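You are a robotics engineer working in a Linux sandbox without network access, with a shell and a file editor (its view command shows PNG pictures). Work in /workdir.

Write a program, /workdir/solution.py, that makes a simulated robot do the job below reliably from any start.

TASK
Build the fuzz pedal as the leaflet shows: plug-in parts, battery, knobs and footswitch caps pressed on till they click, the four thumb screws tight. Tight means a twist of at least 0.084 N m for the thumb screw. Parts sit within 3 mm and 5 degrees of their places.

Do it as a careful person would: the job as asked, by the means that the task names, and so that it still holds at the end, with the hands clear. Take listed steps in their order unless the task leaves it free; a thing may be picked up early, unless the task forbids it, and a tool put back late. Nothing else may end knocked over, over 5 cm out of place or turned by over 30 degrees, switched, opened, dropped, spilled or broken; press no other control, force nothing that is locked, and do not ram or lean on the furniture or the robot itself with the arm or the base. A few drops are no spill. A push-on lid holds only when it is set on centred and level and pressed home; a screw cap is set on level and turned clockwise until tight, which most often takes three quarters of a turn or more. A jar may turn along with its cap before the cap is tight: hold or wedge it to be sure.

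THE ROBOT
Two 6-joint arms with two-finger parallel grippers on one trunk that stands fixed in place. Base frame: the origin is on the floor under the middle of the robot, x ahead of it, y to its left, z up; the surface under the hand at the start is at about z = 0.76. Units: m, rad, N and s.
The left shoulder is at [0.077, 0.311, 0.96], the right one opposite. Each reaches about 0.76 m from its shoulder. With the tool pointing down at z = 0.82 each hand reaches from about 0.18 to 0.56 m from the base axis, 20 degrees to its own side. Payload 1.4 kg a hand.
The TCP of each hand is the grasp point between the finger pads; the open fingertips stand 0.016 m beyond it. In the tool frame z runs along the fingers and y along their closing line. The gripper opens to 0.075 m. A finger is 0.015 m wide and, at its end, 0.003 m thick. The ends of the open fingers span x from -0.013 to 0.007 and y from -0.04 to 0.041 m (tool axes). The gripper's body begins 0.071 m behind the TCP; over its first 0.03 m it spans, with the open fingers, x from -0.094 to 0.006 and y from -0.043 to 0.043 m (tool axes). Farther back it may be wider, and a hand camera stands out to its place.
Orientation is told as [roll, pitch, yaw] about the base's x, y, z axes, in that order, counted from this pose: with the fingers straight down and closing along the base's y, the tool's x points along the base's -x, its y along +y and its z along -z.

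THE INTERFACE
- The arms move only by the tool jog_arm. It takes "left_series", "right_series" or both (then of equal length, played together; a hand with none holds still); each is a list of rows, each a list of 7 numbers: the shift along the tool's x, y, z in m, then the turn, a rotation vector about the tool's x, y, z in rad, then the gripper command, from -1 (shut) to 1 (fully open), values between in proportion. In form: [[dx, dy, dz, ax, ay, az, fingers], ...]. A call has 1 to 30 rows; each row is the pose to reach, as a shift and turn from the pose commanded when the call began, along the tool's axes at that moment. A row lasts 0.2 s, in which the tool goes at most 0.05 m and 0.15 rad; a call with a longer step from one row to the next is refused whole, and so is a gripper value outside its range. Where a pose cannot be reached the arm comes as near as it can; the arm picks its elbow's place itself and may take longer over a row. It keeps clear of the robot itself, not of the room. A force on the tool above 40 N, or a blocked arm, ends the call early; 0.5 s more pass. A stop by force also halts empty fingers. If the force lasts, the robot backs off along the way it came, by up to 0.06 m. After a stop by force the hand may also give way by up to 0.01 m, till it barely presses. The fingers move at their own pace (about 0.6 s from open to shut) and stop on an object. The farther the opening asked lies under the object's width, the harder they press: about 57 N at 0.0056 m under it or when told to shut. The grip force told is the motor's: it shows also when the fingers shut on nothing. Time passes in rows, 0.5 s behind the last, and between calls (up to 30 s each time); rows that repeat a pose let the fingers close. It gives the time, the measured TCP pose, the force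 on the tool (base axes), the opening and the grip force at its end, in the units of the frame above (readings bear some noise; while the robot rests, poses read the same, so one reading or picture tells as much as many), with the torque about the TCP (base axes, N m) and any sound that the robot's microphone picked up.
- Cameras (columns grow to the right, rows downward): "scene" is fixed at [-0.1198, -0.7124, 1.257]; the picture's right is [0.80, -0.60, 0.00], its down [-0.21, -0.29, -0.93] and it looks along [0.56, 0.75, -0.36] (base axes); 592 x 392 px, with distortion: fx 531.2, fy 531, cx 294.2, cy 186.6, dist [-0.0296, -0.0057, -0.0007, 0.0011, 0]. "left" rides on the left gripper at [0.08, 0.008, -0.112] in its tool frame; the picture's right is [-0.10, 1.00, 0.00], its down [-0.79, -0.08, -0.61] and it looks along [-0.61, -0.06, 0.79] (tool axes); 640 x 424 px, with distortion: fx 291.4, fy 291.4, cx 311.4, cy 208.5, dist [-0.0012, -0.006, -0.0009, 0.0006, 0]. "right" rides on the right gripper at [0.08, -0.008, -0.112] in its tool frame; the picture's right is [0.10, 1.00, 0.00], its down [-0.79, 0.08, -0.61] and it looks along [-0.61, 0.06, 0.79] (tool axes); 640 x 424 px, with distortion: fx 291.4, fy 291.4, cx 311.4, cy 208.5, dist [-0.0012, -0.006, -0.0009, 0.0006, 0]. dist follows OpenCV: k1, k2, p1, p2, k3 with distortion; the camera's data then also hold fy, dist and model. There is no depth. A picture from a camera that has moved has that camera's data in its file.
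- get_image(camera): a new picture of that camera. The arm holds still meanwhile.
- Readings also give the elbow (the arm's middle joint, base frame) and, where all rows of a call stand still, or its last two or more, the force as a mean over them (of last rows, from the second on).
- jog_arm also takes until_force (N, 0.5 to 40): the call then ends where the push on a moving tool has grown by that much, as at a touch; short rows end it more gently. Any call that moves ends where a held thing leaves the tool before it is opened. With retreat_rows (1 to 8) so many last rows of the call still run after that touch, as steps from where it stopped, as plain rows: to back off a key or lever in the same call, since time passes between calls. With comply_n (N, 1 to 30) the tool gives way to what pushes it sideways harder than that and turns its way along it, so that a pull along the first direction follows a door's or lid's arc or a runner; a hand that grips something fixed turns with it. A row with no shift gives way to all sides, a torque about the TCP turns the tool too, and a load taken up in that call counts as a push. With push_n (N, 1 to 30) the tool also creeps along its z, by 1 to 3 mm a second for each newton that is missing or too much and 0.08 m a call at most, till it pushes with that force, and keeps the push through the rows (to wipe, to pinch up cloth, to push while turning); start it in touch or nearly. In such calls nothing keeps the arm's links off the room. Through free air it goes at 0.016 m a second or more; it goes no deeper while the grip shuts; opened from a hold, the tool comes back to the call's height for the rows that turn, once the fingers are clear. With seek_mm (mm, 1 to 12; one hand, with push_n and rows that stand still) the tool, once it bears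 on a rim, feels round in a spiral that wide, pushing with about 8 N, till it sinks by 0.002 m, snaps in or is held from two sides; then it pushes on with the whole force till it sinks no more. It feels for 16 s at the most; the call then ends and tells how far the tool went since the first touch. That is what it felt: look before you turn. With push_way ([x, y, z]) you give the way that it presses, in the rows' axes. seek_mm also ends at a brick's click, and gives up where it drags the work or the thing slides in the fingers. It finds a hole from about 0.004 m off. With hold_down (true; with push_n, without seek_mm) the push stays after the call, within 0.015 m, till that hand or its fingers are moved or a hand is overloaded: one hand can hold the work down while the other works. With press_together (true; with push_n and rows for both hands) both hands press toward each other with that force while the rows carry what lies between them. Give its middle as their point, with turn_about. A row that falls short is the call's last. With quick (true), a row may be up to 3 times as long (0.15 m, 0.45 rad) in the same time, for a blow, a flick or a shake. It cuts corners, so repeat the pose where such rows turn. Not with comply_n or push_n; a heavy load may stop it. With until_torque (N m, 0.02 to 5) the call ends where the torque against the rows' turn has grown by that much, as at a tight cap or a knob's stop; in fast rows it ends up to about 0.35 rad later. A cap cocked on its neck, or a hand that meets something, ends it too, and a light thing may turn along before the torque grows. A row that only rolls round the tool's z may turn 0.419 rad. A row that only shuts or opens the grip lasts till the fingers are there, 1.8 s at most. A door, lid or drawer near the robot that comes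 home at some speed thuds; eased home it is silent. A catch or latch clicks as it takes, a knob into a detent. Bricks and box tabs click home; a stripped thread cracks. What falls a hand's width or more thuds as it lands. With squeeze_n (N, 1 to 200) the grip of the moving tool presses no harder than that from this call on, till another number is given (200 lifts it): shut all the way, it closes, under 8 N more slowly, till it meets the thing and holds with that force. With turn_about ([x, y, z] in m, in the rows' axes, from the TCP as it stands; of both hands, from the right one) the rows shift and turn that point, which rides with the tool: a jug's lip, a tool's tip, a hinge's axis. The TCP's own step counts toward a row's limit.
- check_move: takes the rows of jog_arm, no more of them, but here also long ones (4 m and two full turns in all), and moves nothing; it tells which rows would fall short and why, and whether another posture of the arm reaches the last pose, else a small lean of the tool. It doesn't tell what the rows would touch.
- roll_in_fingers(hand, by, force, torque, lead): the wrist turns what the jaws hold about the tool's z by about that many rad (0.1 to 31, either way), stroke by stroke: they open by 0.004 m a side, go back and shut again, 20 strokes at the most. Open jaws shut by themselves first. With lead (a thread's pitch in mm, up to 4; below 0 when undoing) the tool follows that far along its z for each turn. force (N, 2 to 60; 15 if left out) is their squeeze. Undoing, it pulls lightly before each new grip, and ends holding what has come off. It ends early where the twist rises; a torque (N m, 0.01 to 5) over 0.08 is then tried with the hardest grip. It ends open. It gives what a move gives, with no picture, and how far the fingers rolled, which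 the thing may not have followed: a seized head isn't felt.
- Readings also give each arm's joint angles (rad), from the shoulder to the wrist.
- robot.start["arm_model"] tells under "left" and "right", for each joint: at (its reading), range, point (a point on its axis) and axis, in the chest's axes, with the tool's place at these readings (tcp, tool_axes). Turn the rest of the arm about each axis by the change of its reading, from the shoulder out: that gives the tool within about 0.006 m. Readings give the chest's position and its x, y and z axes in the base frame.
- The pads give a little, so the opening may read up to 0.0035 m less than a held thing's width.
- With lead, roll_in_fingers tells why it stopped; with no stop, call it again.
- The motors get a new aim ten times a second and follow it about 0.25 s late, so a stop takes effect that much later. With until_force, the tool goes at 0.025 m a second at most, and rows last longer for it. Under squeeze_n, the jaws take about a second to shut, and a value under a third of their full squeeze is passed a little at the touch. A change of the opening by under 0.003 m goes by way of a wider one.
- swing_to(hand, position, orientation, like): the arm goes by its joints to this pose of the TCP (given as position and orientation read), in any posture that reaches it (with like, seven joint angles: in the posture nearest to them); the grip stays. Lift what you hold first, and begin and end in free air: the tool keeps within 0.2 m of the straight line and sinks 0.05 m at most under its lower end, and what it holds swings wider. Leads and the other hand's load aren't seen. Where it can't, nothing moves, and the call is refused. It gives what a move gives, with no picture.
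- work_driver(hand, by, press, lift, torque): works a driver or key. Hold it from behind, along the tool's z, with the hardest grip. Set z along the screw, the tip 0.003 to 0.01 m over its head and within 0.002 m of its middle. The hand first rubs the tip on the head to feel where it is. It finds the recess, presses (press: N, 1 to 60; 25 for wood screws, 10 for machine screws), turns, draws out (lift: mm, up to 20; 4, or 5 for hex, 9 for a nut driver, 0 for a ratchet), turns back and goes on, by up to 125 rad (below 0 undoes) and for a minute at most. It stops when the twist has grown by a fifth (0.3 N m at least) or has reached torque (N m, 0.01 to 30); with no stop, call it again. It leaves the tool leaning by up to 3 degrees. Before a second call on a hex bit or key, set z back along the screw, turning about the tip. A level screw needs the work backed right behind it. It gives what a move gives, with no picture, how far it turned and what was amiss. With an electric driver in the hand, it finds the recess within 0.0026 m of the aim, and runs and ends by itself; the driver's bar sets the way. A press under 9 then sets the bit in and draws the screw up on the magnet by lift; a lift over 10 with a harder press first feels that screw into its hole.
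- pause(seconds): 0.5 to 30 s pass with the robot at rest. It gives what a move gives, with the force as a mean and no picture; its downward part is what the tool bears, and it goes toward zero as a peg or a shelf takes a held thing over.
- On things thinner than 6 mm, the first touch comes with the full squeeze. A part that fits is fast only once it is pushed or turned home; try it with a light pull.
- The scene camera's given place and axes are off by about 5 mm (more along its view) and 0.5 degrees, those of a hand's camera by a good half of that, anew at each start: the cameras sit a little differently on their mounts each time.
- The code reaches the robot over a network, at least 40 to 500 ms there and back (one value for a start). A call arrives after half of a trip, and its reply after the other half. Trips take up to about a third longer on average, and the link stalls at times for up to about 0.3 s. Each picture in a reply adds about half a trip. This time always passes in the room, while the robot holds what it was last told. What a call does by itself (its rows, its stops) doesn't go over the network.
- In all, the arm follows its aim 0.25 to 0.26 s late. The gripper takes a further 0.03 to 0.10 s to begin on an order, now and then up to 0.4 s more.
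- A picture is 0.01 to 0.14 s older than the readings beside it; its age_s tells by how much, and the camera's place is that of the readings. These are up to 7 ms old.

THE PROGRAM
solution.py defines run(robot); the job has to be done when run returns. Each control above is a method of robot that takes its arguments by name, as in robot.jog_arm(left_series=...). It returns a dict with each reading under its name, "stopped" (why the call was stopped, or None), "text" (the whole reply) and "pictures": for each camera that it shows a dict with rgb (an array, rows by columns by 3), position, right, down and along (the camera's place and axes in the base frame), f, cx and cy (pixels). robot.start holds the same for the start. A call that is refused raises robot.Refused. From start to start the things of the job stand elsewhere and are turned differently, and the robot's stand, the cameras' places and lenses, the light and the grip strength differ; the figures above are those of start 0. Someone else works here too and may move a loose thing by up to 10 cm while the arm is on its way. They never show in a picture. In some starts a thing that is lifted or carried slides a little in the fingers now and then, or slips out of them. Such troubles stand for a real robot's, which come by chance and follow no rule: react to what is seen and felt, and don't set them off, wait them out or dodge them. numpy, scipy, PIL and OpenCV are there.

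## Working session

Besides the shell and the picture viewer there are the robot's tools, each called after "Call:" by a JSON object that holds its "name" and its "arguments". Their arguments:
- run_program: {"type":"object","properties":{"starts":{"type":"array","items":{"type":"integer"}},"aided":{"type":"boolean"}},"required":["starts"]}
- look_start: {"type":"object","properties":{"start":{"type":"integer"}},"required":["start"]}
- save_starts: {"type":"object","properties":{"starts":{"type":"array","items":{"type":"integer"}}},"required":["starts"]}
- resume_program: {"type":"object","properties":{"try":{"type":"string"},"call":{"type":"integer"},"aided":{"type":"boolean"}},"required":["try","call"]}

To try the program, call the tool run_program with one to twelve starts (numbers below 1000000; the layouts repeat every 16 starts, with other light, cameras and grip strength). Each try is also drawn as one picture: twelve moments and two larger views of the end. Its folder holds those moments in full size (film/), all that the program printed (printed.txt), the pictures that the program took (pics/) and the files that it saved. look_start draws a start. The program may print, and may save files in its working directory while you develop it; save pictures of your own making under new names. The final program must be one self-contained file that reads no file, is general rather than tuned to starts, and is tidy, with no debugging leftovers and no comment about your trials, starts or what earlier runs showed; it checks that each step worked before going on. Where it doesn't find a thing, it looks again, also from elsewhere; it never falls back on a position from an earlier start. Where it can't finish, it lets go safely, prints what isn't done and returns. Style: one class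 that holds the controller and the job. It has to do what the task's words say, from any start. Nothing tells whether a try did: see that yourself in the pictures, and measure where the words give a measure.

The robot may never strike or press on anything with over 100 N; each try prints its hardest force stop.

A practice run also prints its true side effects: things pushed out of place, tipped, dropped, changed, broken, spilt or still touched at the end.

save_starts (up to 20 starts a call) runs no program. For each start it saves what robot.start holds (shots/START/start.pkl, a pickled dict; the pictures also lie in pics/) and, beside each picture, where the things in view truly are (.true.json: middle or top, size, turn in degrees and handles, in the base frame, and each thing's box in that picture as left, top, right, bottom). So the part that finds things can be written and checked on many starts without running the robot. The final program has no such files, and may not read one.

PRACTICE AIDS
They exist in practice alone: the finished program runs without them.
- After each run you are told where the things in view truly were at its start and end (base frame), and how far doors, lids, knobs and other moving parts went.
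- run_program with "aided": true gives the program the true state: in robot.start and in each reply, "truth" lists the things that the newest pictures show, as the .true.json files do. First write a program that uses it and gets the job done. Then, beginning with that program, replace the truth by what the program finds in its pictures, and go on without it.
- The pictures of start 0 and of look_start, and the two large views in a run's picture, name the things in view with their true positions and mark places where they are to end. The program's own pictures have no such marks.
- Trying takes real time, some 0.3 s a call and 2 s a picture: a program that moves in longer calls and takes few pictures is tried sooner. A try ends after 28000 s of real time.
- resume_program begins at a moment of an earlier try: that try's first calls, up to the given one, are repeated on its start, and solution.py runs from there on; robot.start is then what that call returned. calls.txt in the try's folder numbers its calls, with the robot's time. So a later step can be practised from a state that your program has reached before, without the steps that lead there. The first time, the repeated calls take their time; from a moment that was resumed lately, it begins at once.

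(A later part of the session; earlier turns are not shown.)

```bash
cd /workdir; ls; wc -l src/*.py; cat src/h_job.py
```

```text
cache
dev
pics
runs
shots
solution.py
src
src_bak_018
src_bak_020
src_bak_021
src_bak_022
src_bak_024
src_bak_025
start0
v
   283 src/a_geom.py
   169 src/b_sight.py
    53 src/c_const.py
   175 src/c_kit.py
   235 src/d_belief.py
   207 src/e_find.py
   142 src/f_move.py
   304 src/g_handle.py
   288 src/h_job.py
  1856 total

    # ------------------------------------------------------------ searching

    def find_plate(self, hand):
        """Finds the board or the panel, on its tray or else on the table."""
        plate, side = hand.plate, np.sign(hand.arm.base[1])
        spots = [(0.58, 0.2 * side), (0.56, 0.12 * side), (0.56, 0.28 * side), (0.4, 0.2 * side), (0.4, 0.04 * side)]
        if plate.pose is not None:
            spots.insert(0, plate.pose[:2, 3].copy())
        for x, y in spots:
            views = self.tour(hand, [self.raised(hand, frame((max(x - 0.13, 0.3), y, 0.955), TOOL_DOWN))])
            if self.find_outline(plate, views, (x, y), (0.1, 0.1), np.arange(0, 360, 7.5) * DEG):
                return
        raise Setback(f"the {plate.name} is not to be seen")

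    def find_pedal(self, hand, near):
        """Finds the enclosure, or the panel once that covers it, somewhere about this point of the table."""
        for bearing in (0, 30, -30):
            views = self.tour(hand, [self.viewpoint(hand, np.array([*near, TABLE_HEIGHT + 0.01]), bearing * DEG, 0.22)])
            if self.find_outline(self.pedal, views, near, (0.11, 0.11), np.arange(-32, 33, 4) * DEG):
                self.tour(hand, self.viewpoints(hand, self.pedal, 2), self.pedal)
                return
        raise Setback(f"the {self.pedal.name} is not to be seen")

    def sees(self, hand, thing):
        """Whether one of the large things is about where it was."""
        return any(self.measure(self.tour(hand, [tool])[0], thing) for tool in self.viewpoints(hand, thing, 2))

    def survey(self, hand):
        """Finds the hand's tray and the parts on it."""
        plate, tray = hand.plate, hand.tray
        self.find_plate(hand)
        middle = np.r_[plate.pose[:2, 3] - (0.05, 0), TABLE_HEIGHT + DECKS[tray.name]]
        views = self.tour(hand, [self.viewpoint(hand, middle + (x, y, 0), bearing * DEG, distance) for x, y, bearing, distance in TRAY_VIEWS])
        if not self.find_outline(tray, views, middle[:2], (0.05, 0.05), np.arange(-12, 13, 2) * DEG):
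            raise Setback(f"the {tray.name} is not to be seen")
        rest = DECKS[plate.name] - plate.local[2, 3]
        if abs(rest) < 6 * MM:
            self.absorb(plate, self.table, shifted(plate.local, UP * rest), np.diag([0, 0, 2 / MM ** 2, 0, 0, 0]))
        for thing in hand.parts:
            for fit in self.candidates(thing, views, tray.pose[:2, 3], (0.115, 0.105))[:1]:
                self.put(thing, self.table, fit.pose, fit.doubt + doubt(1, 1, 0, 0))

    def search(self, hand, thing, middle):
        """Looks for a small part about this point; the likeliest finds get a close look."""
        point = np.r_[middle, self.ground(np.array([middle]))[0] + 8 * MM]
        views = self.tour(hand, [self.viewpoint(hand, point, bearing * DEG, 0.19) for bearing in (-40, 0, 40)])
        fits = self.candidates(thing, views, middle, (0.075, 0.075))
        for attempt in range(2):
            if fits and fits[0].merit > LEAST_MERIT / 2:
                self.put(thing, self.table, fits[0].pose, fits[0].doubt + doubt(1, 1, 0, 0))
                if self.inspect(hand, thing):
                    return True
                fits = [fit for fit in fits if np.linalg.norm(fit.pose[:3, 3] - fits[0].pose[:3, 3]) > 0.015]
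        thing.pose = None
        return False

    def locate(self, hand, thing):
        """Makes sure where a loose thing is, searching for it ever further afield if it is not where it was."""
        if thing is hand.plate:
            if not self.sees(hand, thing):
                self.find_plate(hand)
                self.tour(hand, self.viewpoints(hand, thing, 2), thing)
            return
        if thing.pose is not None and self.inspect(hand, thing):
            return
        side, tray = np.sign(hand.arm.base[1]), hand.tray.pose[:2, 3]
        last = tray if thing.pose is None else thing.pose[:2, 3].copy()
        areas = [tray + (x, y) for x in (-0.05, 0.05) for y in (-0.05, 0.05)]
        areas += [np.array((x, y * side)) for x in (0.3, 0.42) for y in (-0.1, 0.02, 0.14, 0.26, 0.38)]
        areas += [np.array((x, y * side)) for x in (0.52, 0.6) for y in (0.0, 0.36)]
        for middle in [last] + sorted(areas, key=lambda area: np.linalg.norm(area - last)):
            if self.search(hand, thing, middle):
                return
        raise Setback(f"a {thing.name} is not to be found")

    # ------------------------------------------------------------ the job

    def fetch_pedal(self, hand):
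        """Slides the enclosure, with what is in it, to where the hand can work on it from straight above."""
        pedal = self.pedal
        for attempt in range(4):
            self.find_pedal(hand, (0.56, -0.02) if pedal.pose is None else pedal.pose[:2, 3].copy())
            goal = frame((*BENCHES[hand.side], pedal.pose[2, 3]))
            if np.linalg.norm(pedal.pose[:2, 3] - goal[:2, 3]) < 0.02 and abs(yaw_of(pedal.pose)) < 12 * DEG:
                return
            self.grip(hand, pedal, self.plan(hand, pedal, [goal]))
            for place in [frame((0.385, *pedal.pose[1:3, 3]))] * int(pedal.pose[0, 3] > 0.42) + [goal]:
                self.glide(hand, place @ inverse(pedal.local), pace=0.008, learning=0)
            beyond = shifted(goal, (goal - pedal.pose)[:3, 3] * (0.8, 0.8, 0))
            self.glide(hand, beyond @ inverse(pedal.local), pace=0.005, learning=0)
            self.let_go(hand, self.table)
        raise Setback(f"the {pedal.name} does not slide into reach")

    def check_pedal(self, hand):
        """Makes sure that the pedal stands within reach, and that the board has not come up."""
        if not self.sees(hand, self.pedal) or np.linalg.norm(self.pedal.pose[:2, 3] - BENCHES[hand.side]) > 0.04:
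            self.fetch_pedal(hand)
        board = self.inner[0]
        if hand is self.left and board.thing.fitted:
            self.loosen(board.thing, doubt(1, 2.5, 1.5, 0.5))
            if not self.sits(hand, board, 1.5 * MM):
                self.take(hand, board)
                self.lay(hand, board)

    def take(self, hand, seat):
        """Picks the part up so that it can go into the seat; it is set down and gripped anew where one grip will not do."""
        thing = seat.thing
        for attempt in range(5):
            self.locate(hand, thing)
            grip = self.plan(hand, thing, [seat.base.pose @ place for place in seat.places])
            if grip.direct:
                seat.place = inverse(seat.base.pose) @ grip.place
            hand.bound = grip.place
            self.grip(hand, thing, grip)
            self.lift(hand)
            if grip.direct:
                return
            self.set_down(hand, grip.place)
        raise Setback(f"the {thing.name} does not come to lie well")

    def sits(self, hand, seat, height):
        """Looks whether the part is in its seat, at most that high over it."""
        self.loosen(seat.thing, doubt(0.5, 1, 1, 1))
        seen = [self.measure(view, seat.thing) for view in self.tour(hand, self.viewpoints(hand, seat.thing, 2))]
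        miss = self.miss(seat, seat.thing)
        return (any(seen) and np.linalg.norm(miss[:2]) < 2.5 * MM and -2.5 * MM < miss[2] < height
                and np.linalg.norm(miss[3:5]) < 10 * DEG)

    def lay(self, hand, seat):
        """Lays the board or the panel into its place, or stands a screw in its hole."""
        self.enter(hand, seat)
        self.glide(hand, self.hold_over(hand, seat, -2 * MM), pace=0.002, learning=0)
        self.let_go(hand, seat.base)
        if not self.sits(hand, seat, (2.5 if seat.name == "screw" else 1.5) * MM):
            raise Setback(f"the {seat.name} does not lie in its place")

    def plug(self, hand, seat):
        """Presses a part into its seat till it clicks."""
        if hand.held is not None:
            self.enter(hand, seat)
            self.let_go(hand, seat.base)
        for attempt in range(3):
            if self.clicked or self.sits(hand, seat, seat.rims[0] - MM) and self.press_home(hand, seat):
                break
        else:
            if not self.sits(hand, seat, MM):
                raise Setback(f"the {seat.name} does not click")
        self.put(seat.thing, seat.base, seat.base.pose @ seat.place, doubt(0.3, 0.3, 0.5, 1))

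    def install(self, hand, seat):
        """Fits a part into the seat; one that is partly in already is not pulled out again."""
        if seat.thing is None:
            spare = [thing for thing in [hand.plate, *hand.parts] if thing.name == seat.name and not thing.fitted]
            seat.thing = min(spare, key=lambda thing: np.inf if thing.pose is None else thing.pose[0, 3])
        else:
            self.check_pedal(hand)
        if not (seat.forces and seat.thing.parent is seat.base and self.sits(hand, seat, seat.rims[0] - seat.bite)):
            self.take(hand, seat)
        (self.plug if seat.forces else self.lay)(hand, seat)
        seat.thing.fitted = True
        if seat.name == "panel":
            self.cover(seat.thing)

    def cover(self, panel):
        """From now on the panel stands for the whole pedal."""
        self.attach(panel, self.table)
        for thing in [self.pedal, self.left.plate, *self.left.parts]:
            thing.pose = None
        self.pedal, panel.name, panel.shape = panel, "pedal", self.shapes["pedal"]

    def around_screw(self, hand, seat, yaw):
        """The tool's pose that has the fingertips about a screw's head, just over the panel."""
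        hole = apply(seat.base.pose, (*seat.place[:2, 3], (FINGER_END + 3.5) * MM))
        return frame(hole, leaning(np.arctan2(*(hole - hand.arm.base)[1::-1]) + yaw, 0 * yaw))

    def wind(self, hand, seat, start, end, opening, **options):
        """Sets the fingers, then turns the tool about the screw; shut fingers bear down on it a little."""
        tools = self.around_screw(hand, seat, np.linspace(start, end, int(abs(end - start) / 0.135) + 2)[1:])
        readings = [self.reading_at(hand, tool) for tool in shifted(tools, -UP * 1.5 * MM * (opening == 0))]
        return self.follow(hand, [hand.joints] * (3 if opening else 7) + readings, opening, learning=0, **options)

    def tighten(self, hand, seat):
        """Turns a screw clockwise till it takes the twist twice running; the fingers slip on it before it strips."""
        start, firm, opening, taken = STROKE / 2, STROKE / 2 - 0.35, 22 * MM, 0
        self.check_pedal(hand)
        self.travel(hand, shifted(self.around_screw(hand, seat, start), UP * 0.02), opening)
        self.look(hand)
        self.glide(hand, self.around_screw(hand, seat, start), pace=0.004)
        for stroke in range(MOST_STROKES):
            self.loosen(self.pedal, doubt(1.5, 0.1, 0.1, 3))
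            if not self.look(hand, self.pedal):
                raise Setback("the pedal is not where it was")
            self.settle(hand, self.around_screw(hand, seat, start), np.r_[MM, MM, 1.2 * MM, 2 * DEG, 2 * DEG, 10 * DEG])
            yaw = start
            if seat.strokes >= FREE_STROKES:
                self.wind(hand, seat, start, firm, 0.0, squeeze_n=55)
                yaw, taken = firm, taken + 1 if hand.twist > SCREW_TWIST else 0
            if not taken:
                self.wind(hand, seat, yaw, -start, 0.0, squeeze_n=18)
                yaw = -start
            if not 9 * MM < hand.width < 14 * MM:
                raise Setback("the fingers did not close on the screw")
            self.wind(hand, seat, yaw, start, opening, squeeze_n=FULL_SQUEEZE)
            seat.strokes += 1
            if taken == 2:
                self.glide(hand, shifted(hand.pose, UP * 0.02), pace=0.005)
                return
        raise Setback("a screw does not get tight")

    def recover(self, hand):
        """Frees the hand after a setback: what it still holds is set down on the table."""
        thing = hand.held
        if thing is not None and thing is not self.pedal and hand.width > hand.held_width - 2.5 * MM:
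            self.glide(hand, shifted(hand.pose, UP * 0.02), pace=0.005, learning=0)
            turns = about_z(np.arange(0, 360, 15) * DEG) @ hand.bound[:3, :3]
            places = np.array([place for near in RESTS for place in self.rests(hand, thing, near, turns)]).reshape(-1, 4, 4)
            rates = self.rate(hand, shifted(places, UP * 2 * MM) @ inverse(thing.local), hand.width + 7 * MM, self.height_maps())
            if np.isfinite(rates).any():
                self.set_down(hand, places[rates.argmax()])
                return
        if thing is not None:
            fall = self.ground(thing.pose[None, :3, 3], thing)[0] - apply(thing.pose, thing.shape.skin)[:, 2].min()
            if hand.width > hand.held_width - 2.5 * MM:
                self.glide(hand, shifted(hand.pose, UP * fall), pace=0.002, learning=0)
            else:
                self.put(thing, hand, shifted(thing.pose, UP * fall), doubt(0, 0, 0, 0))
                thing.tilt = 90 * DEG
            self.put(thing, self.table, thing.pose, doubt(4, 3, 2, 5))
        hand.held = None
        self.relax(hand, min(hand.width + 7 * MM, WIDEST))
        self.glide(hand, shifted(hand.pose, UP * 0.02), pace=0.005)

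    def insist(self, step, hand, *arguments):
        """Does a step, starting it over after each setback; tells whether it got done."""
        for attempt in range(ATTEMPTS):
            try:
                if attempt or hand.held is not None:
                    self.recover(hand)
                step(hand, *arguments)
                return True
            except (Setback, self.robot.Refused, np.linalg.LinAlgError) as setback:
                print(f"Setback: {setback}.")
        return False

    @staticmethod
    def seats(name, base, spots, rims, yaws=(0,), play=6.0):
        """Where parts go: spots in the base and the heights of the rims over them in mm, turns and their play in degrees."""
        loose = name in ("board", "panel", "screw")
        return [Record(name=name, base=base, places=[frame(np.array(spot) * MM, about_z(yaw * DEG)) for yaw in yaws],
                       rims=np.array(rims) * MM, bite=(3.2 if name == "screw" else 2.6) * MM, play=play, thing=None, strokes=0,
                       nudges=(3,) if loose else PRESSES[:4], forces=() if loose else PRESSES) for spot in spots]

    def steps(self):
        """The job in the leaflet's order: what each step does, its method and that method's arguments."""
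        left, right, box, board, panel = self.left, self.right, self.pedal, self.left.plate, self.right.plate
        self.inner = (self.seats("board", box, [(19, 0, 12.2)], [7.8], play=0.4)
                      + self.seats("capacitor", board, [(0.7, -31, 0), (0.7, 31, 0)], [5.4])
                      + self.seats("chip", board, [(-22.3, 0, 0)], [5.4], (0, 180), 1.2)
                      + self.seats("relay", board, [(0.7, 0, 0)], [5.4], (0, 180), 1.2)
                      + self.seats("transistor", board, [(-22.3, -31, 0), (-22.3, 31, 0)], [5.4])
                      + self.seats("battery", box, [(-36.5, 0, 5)], [5], play=0.8))
        lid = self.seats("panel", box, [(0, 0, 37)], [16.9, 6.5], play=0.3)
        screws = self.seats("screw", panel, [(51 * x, 64.5 * y, -4.5) for x, y in ((-1, -1), (1, 1), (1, -1), (-1, 1))], [4.5])
        tops = (self.seats("knob", panel, [(41.6, y, 1) for y in (36, 0, -36)], [11], play=1.2)
                + self.seats("cap", panel, [(-29.8, y, 9) for y in (42.1, -42.1)], [7.4]))
        self.outer = lid + screws + tops

        def prepare(hand):
            return [(f"find the parts on the {hand.side}", self.survey, hand), ("bring the enclosure near", self.fetch_pedal, hand)]

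        def fit(hand, seats):
            return [(f"fit a {seat.name}", self.install, hand, seat) for seat in seats]

        return (prepare(left) + fit(left, self.inner) + prepare(right) + fit(right, lid + screws)
                + [("tighten a screw", self.tighten, right, seat) for seat in screws] + fit(right, tops))

    def build(self):
        steps = self.steps()
        while steps and self.insist(*steps[0][1:]):
            steps.pop(0)
        for hand in self.hands:
            self.insist(self.park, hand)
        print("Not done: " + ", ".join(step[0] for step in steps) + "." if steps else "The pedal is built.")


def run(robot):
    PedalBuilder(robot).build()
```

```bash
cd /workdir; cat src/g_handle.py
```

```text
    # ------------------------------------------------------------ planning

    def height_maps(self, left_out=None):
        """The heights of what stands on the table, widened and raised by each of the margins."""
        heights = np.full(MAP_SIZE, self.table.pose[2, 3], np.float32)
        solids = [apply(thing.pose, corners) for thing in self.others(left_out) if thing.parent.name != "hand"
                  for corners in thing.shape.corners]
        solids += [apply(hand.tray.pose, NEIGHBOURS * (1, np.sign(hand.arm.base[1]), 1)) for hand in self.hands
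                   if hand.tray.pose is not None] + [hand.arm.base + COLUMN for hand in self.hands]
        for points in sorted(solids, key=lambda each: each[:, 2].max()):
            outline = cv2.convexHull(((points[:, 1::-1] - MAP_CORNER[::-1]) / MM * 8).astype(np.int32))
            cv2.fillConvexPoly(heights, outline, float(points[:, 2].max()), shift=3)
        discs = [np.hypot(*np.mgrid[-7:8, -7:8]) <= side for side, _ in MARGINS]
        return np.array([cv2.dilate(heights, disc.astype(np.uint8)) + below * MM for disc, (_, below) in zip(discs, MARGINS)])

    def rate(self, hand, tools, openings, maps):
        """How well the arm can hold each of these poses of the tool; minus infinity where it cannot."""
        def gaps(poses, points, margins):
            x, y, z = np.moveaxis(poses[:, :3].astype(np.float32) @ np.c_[points, np.ones(len(points))].T.astype(np.float32), 1, 0)
            rows, columns = (np.clip((each - start) / MM + 0.5, 0, size - 1).astype(np.int32)
                             for each, start, size in zip((x, y), MAP_CORNER, MAP_SIZE))
            return [z - maps[margin, rows, columns] for margin in margins]

        room = joint_room(hand.arm, joints_for(hand.arm, tools))
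        lean = np.arccos(np.clip(-tools[:, 2, 2], -1, 1)) / DEG
        scores = np.where(room > 0.07, np.minimum(room / 0.3, 1) - np.abs(tools[:, 2, 1]) * 3 - np.square(lean / 60), -np.inf)
        openings = np.broadcast_to(openings, scores.shape)
        for opening in np.unique(openings):
            points = np.vstack([gripper_points(round(opening / MM)), apply(hand.camera.local, hand.camera.shape.skin[::3])])
            margins = np.digitize(-points[:, 2], (2 * MM, 50 * MM))
            for share in (slice(None, None, 23), slice(None)):
                chosen = np.nonzero((openings == opening) & (scores > -np.inf))[0]
                for index in np.array_split(chosen, len(chosen) // 1500 + 1):
                    needed, wanted = gaps(tools[index], points[share], (margins[share], margins[share] + 1))
                    scores[index[(needed < 0).any(1)]] = -np.inf
                    if share.step is None:
                        scores[index] += sum(0.3 * (wanted[:, margins == each] > 0).all(1) for each in range(3))
        return scores

    def rate_places(self, hand, grips, chosen, places, maps, room, open_maps=None):
        """For each of a thing's places and each chosen grip, how well the hand holds it there, with that room to open."""
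        scores = np.full((len(places), len(grips.poses)), -np.inf)
        for place, row in zip(places, scores):
            rises = place[2, :3] @ grips.poses[:, :3, 1:3]
            which = np.nonzero(chosen & (np.abs(rises[:, 0]) < 0.45) & (rises[:, 1] < -0.5))[0]
            if len(which):
                tools, widths = place @ grips.poses[which], grips.widths[which]
                rates = self.rate(hand, tools, np.minimum(widths + room, WIDEST), maps if open_maps is None else open_maps)
                good = np.isfinite(rates)
                row[which[good]] = (rates[good] + self.rate(hand, shifted(tools[good], -UP * MM), widths[good] - MM, maps)) / 2
        return scores

    def rests(self, hand, thing, near, turns):
        """Poses with these turns in which the thing stands on a bare patch near that point, if there is one."""
        deck = hand.tray if near[0] > 0.45 else self.table
        heights = self.height_maps(thing)[0] - deck.pose[2, 3]
        spots = np.array(list(itertools.product(np.arange(-0.03, 0.035, 0.005), np.arange(-0.12, 0.125, 0.005))))
        cells = tuple(((spots + near * np.sign(hand.arm.base[:2]) - MAP_CORNER) / MM).astype(int).T)
        bare, borne = (cv2.distanceTransform(each.astype(np.uint8), cv2.DIST_L2, 3)[cells] * MM - thing.shape.reach
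                       for each in (heights < 2.5 * MM, heights > -2.5 * MM))
        worth = np.where((bare > 0) & (borne > 0), 3 * np.minimum(bare, 0.07) - np.abs(spots) @ (2, 1), -np.inf)
        spot = np.r_[spots[worth.argmax()] + near * np.sign(hand.arm.base[:2]), deck.pose[2, 3]]
        return [frame(spot - np.r_[each[:2] @ thing.shape.middle, (thing.shape.skin @ each[2]).min()], each)
                for each in turns if np.isfinite(worth).any()]

    def plan(self, hand, thing, goals):
        """A grip with which the thing can be taken to one of the goals, or else to a rest on the way there."""
        grips, maps, pointed = grips_for(thing.name), self.height_maps(thing), thing.name == "knob"
        starts = shifted(thing.pose, UP * 0.5 * MM) @ grips.spins
        for room, open_maps in ((9 * MM, self.height_maps()), (6 * MM, maps), (3 * MM, maps)):
            taking = self.rate_places(hand, grips, True, starts, maps, room, open_maps) + grips.firmness
            if np.isfinite(taking).any():
                break
        else:
            raise Setback(f"the {thing.name} lies where it cannot be gripped")
        places = (np.array(goals)[:, None] @ grips.spins).reshape(-1, 4, 4)
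        upright = grips.poses[:, 2, 2] < -np.cos(25 * DEG if pointed else MOST_LEAN)
        leaving = self.rate_places(hand, grips, upright, places, maps, 5 * MM)
        scores = leaving + (taking if pointed else taking.max(0))
        direct = np.isfinite(scores).any()
        if not direct:
            turns = [about_z(yaw * DEG) for yaw in range(0, 360, 20)]
            lying = [] if thing.name in DECKS else [each for each in resting_turns(thing.name) if abs(each[2, 2]) < 0.5]
            turns += lying + [each @ about_z(np.pi) for each in lying if len(grips.spins) > 1]
            places = [place for near in RESTS for place in self.rests(hand, thing, near, turns)]
            holds = self.rate_places(hand, grips, grips.firmness > -0.7, places, maps, 9 * MM) + grips.firmness - 4
            leaving = leaving.max(0)
            for regrip in range(3):
                onward = (holds + leaving).max(1, keepdims=True)
                leaving = np.maximum(leaving, (holds + onward).max(0))
            scores = taking.max(0) + holds + onward
        if not np.isfinite(scores).any():
            raise Setback(f"no grip takes the {thing.name} where it is to go")
        place, index = np.unravel_index(scores.argmax(), scores.shape)
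        spin = grips.spins[place if direct and pointed else taking[:, index].argmax()]
        return Record(tool=spin @ grips.poses[index], width=grips.widths[index], contact=apply(spin, grips.contacts[index]),
                      room=room, direct=direct, place=places[place] @ inverse(spin))

    def viewpoints(self, hand, thing, count, skip=0):
        """Poses of the tool from which its camera sees the thing well, each from another side, but for the best few."""
        point = apply(thing.pose, thing.shape.middle)
        bearings, leans, distances, dips = np.reshape(np.meshgrid(
            np.arange(-90, 91, 15) * DEG, np.arange(0, 41, 8) * DEG, np.arange(0.13, 0.25, 0.015) + thing.shape.reach / 2, (0, 0.35)), (4, -1))
        rotations = leaning(np.arctan2(*(point - hand.arm.base)[1::-1]) + 0 * leans, leans) @ about_z(-bearings)
        sights = (rotations @ about_y(dips) @ SIGHT_LINE)
        eyes = point - sights * distances[:, None]
        tools = frame(eyes - rotations @ hand.mount[:3, 3], rotations)
        usable = np.isfinite(self.rate(hand, shifted(tools, -12 * MM * UP), WIDEST, self.height_maps()))
        tools, eyes, sights, worth = tools[usable], eyes[usable], sights[usable], 1 / distances[usable]
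        points = apply(thing.pose, thing.shape.skin[::len(thing.shape.skin) // 20 + 1])
        for other in self.others(thing):
            back = inverse(other.pose)
            if np.linalg.norm(apply(other.pose, other.shape.middle) - point) < other.shape.reach + 0.06:
                worth *= [1.02 - hidden_by(other.shape, apply(back, points), eye).mean() for eye in apply(back, eyes)]
        chosen = []
        for _ in range(min(skip + count, len(tools))):
            chosen.append(np.argmax(worth * (0.4 - sights[:, 2])))
            worth *= ramp(np.linalg.norm(sights - sights[chosen[-1]], axis=1), 0, 0.9)
        return sorted(tools[chosen[skip:]], key=lambda tool: np.linalg.norm(step_between(hand.pose, tool)[3:]))

    # ------------------------------------------------------------ handling

    def inspect(self, hand, thing):
        """Looks at a small loose thing from close by and works out afresh how it rests; tells whether it is there."""
        point, views = apply(thing.pose, thing.shape.middle), []
        for attempt in range(2):
            views += self.tour(hand, self.viewpoints(hand, thing, 3, len(views)))
            fits = self.candidates(thing, views, point[:2], [0.006 + thing.shape.reach / 2] * 2, [thing.pose])
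            if not fits or fits[0].merit < LEAST_MERIT / 2:
                return False
            best = fits[0]
            rivals = [fit.merit for fit in fits if fit.pose[:3, 2] @ best.pose[:3, 2] < 0.8]
            if best.merit > max(SURE_MERIT, max(rivals, default=0) + 5):
                break
        if best.merit < LEAST_MERIT or best.tinted < LEAST_TINTED or best.support < LEAST_SUPPORT - 0.13:
            return False
        self.put(thing, self.table, best.pose, best.doubt + doubt(5, 0.3, 0, 20))
        self.level(thing)
        self.take_in(views[-1], thing, best)
        return thing.name != "knob" or tilt_of(thing.pose) > 60 * DEG or self.read_pointer(thing, views)

    def level(self, thing):
        """Where a thing is all but flat on the ground, takes it to be just so."""
        up = thing.pose[2, :3]
        flat = unit(up * (np.abs(up) > 0.11))
        pose = thing.pose @ frame(thing.shape.middle, turn(np.cross(flat, up))) @ frame(-thing.shape.middle)
        fall = self.ground(apply(pose, [thing.shape.middle]), thing)[0] - apply(pose, thing.shape.skin)[:, 2].min()
        if abs(fall) < 1.5 * MM and abs(flat[2]) % 0.999 < 0.002:
            self.put(thing, self.table, shifted(pose, UP * fall), doubt(5, 0.5, 0.5, 20))

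    def tour(self, hand, tools, *things):
        """Takes a picture from each of these poses of the tool."""
        views = []
        for tool in tools:
            self.travel(hand, tool, WIDEST)
            self.look(hand, *things)
            views.append(self.views[-1])
        return views

    def grip(self, hand, thing, grip):
        """Closes the fingers on the thing."""
        opening = min(grip.width + grip.room, WIDEST)
        tool = thing.pose @ grip.tool
        rise = apply(thing.pose, grip.contact)[2] + 16 * MM - apply(tool, (0, 0, FINGER_END * MM))[2]
        self.travel(hand, shifted(tool, UP * rise), opening)
        if not self.look(hand, thing) and thing.name in DECKS:
            raise Setback(f"the {thing.name} is not where it was")
        self.settle(hand, shifted(thing.pose @ grip.tool, UP * rise), np.r_[[MM] * 2, 3 * MM, [2 * DEG] * 3])
        self.glide(hand, shifted(thing.pose @ grip.tool, UP * MM), pace=0.004)
        self.settle(hand, thing.pose @ grip.tool, np.r_[[0.6 * MM] * 3, [1.5 * DEG] * 3], apply(inverse(grip.tool), grip.contact))
        self.jog(hand, [hand.command], 0.0, squeeze_n=FULL_SQUEEZE)
        if not -4 * MM < hand.width - grip.width < 0.5 * MM:
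            thing.tilt = 90 * DEG * (tilt_of(thing.pose) < 45 * DEG)
            raise Setback(f"the fingers did not close on the {thing.name}")
        local = inverse(hand.pose) @ thing.pose
        closing, contact = local[:3, :3] @ grip.tool[:3, 1], apply(local, grip.contact)
        if HANDLES[thing.name][0][2] == "round" and abs(grip.tool[2, 1]) < 0.5:
            closing = unit(np.array([0, 1, 0]) - local[1, 2] * local[:3, 2])
        local = frame(contact * [1, 0, 1], turn(np.cross(closing, (0, 1, 0))) @ local[:3, :3]) @ frame(-grip.contact)
        self.put(thing, hand, hand.pose @ local, PINCH_DOUBT, grip.contact)
        hand.held, hand.held_width = thing, hand.width

    def let_go(self, hand, base):
        """Opens the fingers a little and lifts them clear; the thing now rides on the base."""
        thing = hand.held
        self.relax(hand)
        self.attach(thing, base)
        self.loosen(thing, doubt(0.7, 1, 2, 2))
        hand.held = None
        self.relax(hand, min(hand.width + 7 * MM, WIDEST))
        self.glide(hand, shifted(hand.pose, UP * 0.02), pace=0.005)

    def lift(self, hand, height=0.03):
        self.glide(hand, shifted(hand.pose, UP * height), pace=0.005, learning=0)
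        self.check_hold(hand)

    def check_hold(self, hand):
        """Looks how the thing sits in the fingers now; a small one counts as slid only where the picture is plain."""
        thing = hand.held
        if hand.width < hand.held_width - 2.5 * MM:
            raise Setback(f"the {thing.name} has slipped out of the fingers")
        self.look(hand)
        view = self.views[-1]
        if thing.name in DECKS:
            self.loosen(thing, doubt(0.2, 0.6, 1, 0.5))
            self.measure(view, thing)
            return
        lever = carried(thing.pose[:3, 3] - apply(hand.pose, thing.pivot), hand.pose[:3, :3])
        sights = [(view, self.blockers(view, thing, thing.pose[:3, 3]))]
        kept, slid = (match(sights, thing.shape, thing.pose, lever @ spread @ lever.T) for spread in (PINCH_DOUBT, SLIDE_DOUBT))
        if kept.support < 0.3 and slid.support > 0.52 and slid.merit > kept.merit + 6:
            self.put(thing, hand, thing.pose, SLIDE_DOUBT, apply(inverse(thing.local), thing.pivot))
            self.take_in(view, thing, slid)
        if thing.name == "knob" and tilt_of(thing.pose) < 30 * DEG:
            self.read_pointer(thing, [view])

    def set_down(self, hand, place):
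        """Leaves the held thing at this place on the table."""
        thing = hand.held
        self.travel(hand, shifted(place, UP * 8 * MM) @ inverse(thing.local))
        self.check_hold(hand)
        self.glide(hand, shifted(place, -UP * 2 * MM) @ inverse(thing.local), pace=0.002, learning=0)
        self.let_go(hand, self.table)
        thing.tilt = tilt_of(place)

    # ------------------------------------------------------------ fitting

    @staticmethod
    def miss(seat, thing):
        return step_between(seat.base.pose @ seat.place, thing.pose)

    @staticmethod
    def hold_over(hand, seat, rise, offset=(0, 0)):
        """The tool's pose that has the held thing that high over its seat."""
        return shifted(seat.base.pose @ seat.place, (*offset, rise)) @ inverse(hand.held.local)

    def line_up(self, hand, seat, rise, offset=(0, 0)):
        """Brings the held thing to that height over its seat, as exactly as the arm can."""
        goal = self.hold_over(hand, seat, rise, offset)
        tolerance = np.r_[0.35 * MM, 0.35 * MM, 0.7 * MM, 1.2 * DEG, 1.2 * DEG, seat.play * DEG]
        if np.linalg.norm(step_between(hand.pose, goal)[:3]) > 2.5 * MM:
            self.glide(hand, goal, pace=0.004)
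        self.settle(hand, goal, tolerance, hand.held.local[:3, 3])

    def aim(self, hand):
        """Looks at the held part and tells whether the pedal shows where it was."""
        self.check_hold(hand)
        return any(self.views[-1].fits.get(id(thing), Record(taken=False)).taken for thing in self.known(*LANDMARKS)
                   if thing is self.pedal or thing.parent is self.pedal)

    def enter(self, hand, seat):
        """Brings the held part over its seat and lowers it past each rim on the way in."""
        self.clicked = False
        self.travel(hand, self.hold_over(hand, seat, seat.rims[0] + 12 * MM))
        if not self.aim(hand):
            raise Setback("the pedal is not where it was")
        self.line_up(hand, seat, seat.rims[0] + 4 * MM)
        for rim in seat.rims:
            self.pass_rim(hand, seat, rim)

    def pass_rim(self, hand, seat, rim):
        """Lowers the held part and presses it in; where it meets the rim at that height, it tries again close by."""
        thing = hand.held
        for offset in PECKS:
            self.aim(hand)
            stuck = self.miss(seat, thing)[2] < rim - MM
            if not stuck:
                self.line_up(hand, seat, rim + 1.8 * MM, offset)
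            self.glide(hand, self.hold_over(hand, seat, rim - 4 * MM, offset), pace=0.001, learning=0)
            if self.miss(seat, thing)[2] > rim - seat.bite:
                self.press(hand, thing.pose[:3, 3], seat.nudges)
            if not self.clicked and (stuck or self.miss(seat, thing)[2] < rim - seat.bite):
                if not seat.forces:
                    return
                self.glide(hand, shifted(hand.pose, -UP * (self.miss(seat, thing)[2] + 2 * MM)), pace=0.002, learning=0)
                self.press(hand, thing.pose[:3, 3], seat.forces)
            if self.clicked or stuck:
                return
            self.glide(hand, shifted(hand.pose, UP * 4 * MM), pace=0.002, learning=0)
        raise Setback(f"the {thing.name} does not go in")

    def press(self, hand, point, forces):
        """Presses down on the point with each of the forces in turn, till there is a click, and eases off."""
        for force in forces:
            if self.clicked or self.push(hand, point, -np.outer([force - 2, force, force], UP))["stopped"]:
                break
        self.push(hand, point, -np.outer([8, 8, 1, 1] if self.clicked else [1, 1], UP))

    def press_home(self, hand, seat):
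        """Presses with the shut fingertips on a part that is in its seat but has not clicked."""
        thing = seat.thing
        top = apply(thing.pose, (0, 0, thing.shape.high[2]))
        yaws, leans = np.reshape(np.meshgrid(np.arange(0, 360, 15) * DEG, np.arange(0, 21, 5) * DEG), (2, -1))
        tools = frame(top, leaning(yaws, leans)) @ frame(-FINGERTIPS)
        tool = tools[self.rate(hand, shifted(tools, -2 * MM * UP), 0.0, self.height_maps(thing)).argmax()]
        self.travel(hand, shifted(tool, UP * 8 * MM), 0.0)
        self.look(hand)
        tool = shifted(tool, apply(thing.pose, (0, 0, thing.shape.high[2])) - top)
        self.settle(hand, shifted(tool, UP * 3 * MM), np.r_[[0.6 * MM] * 2, MM, [3 * DEG] * 3], FINGERTIPS)
        self.glide(hand, shifted(tool, -UP * 2 * MM), pace=0.002, learning=0)
        self.press(hand, apply(hand.pose, FINGERTIPS), [*seat.forces, 34])
        self.glide(hand, shifted(hand.pose, UP * 0.02), pace=0.005)
        return self.clicked
```

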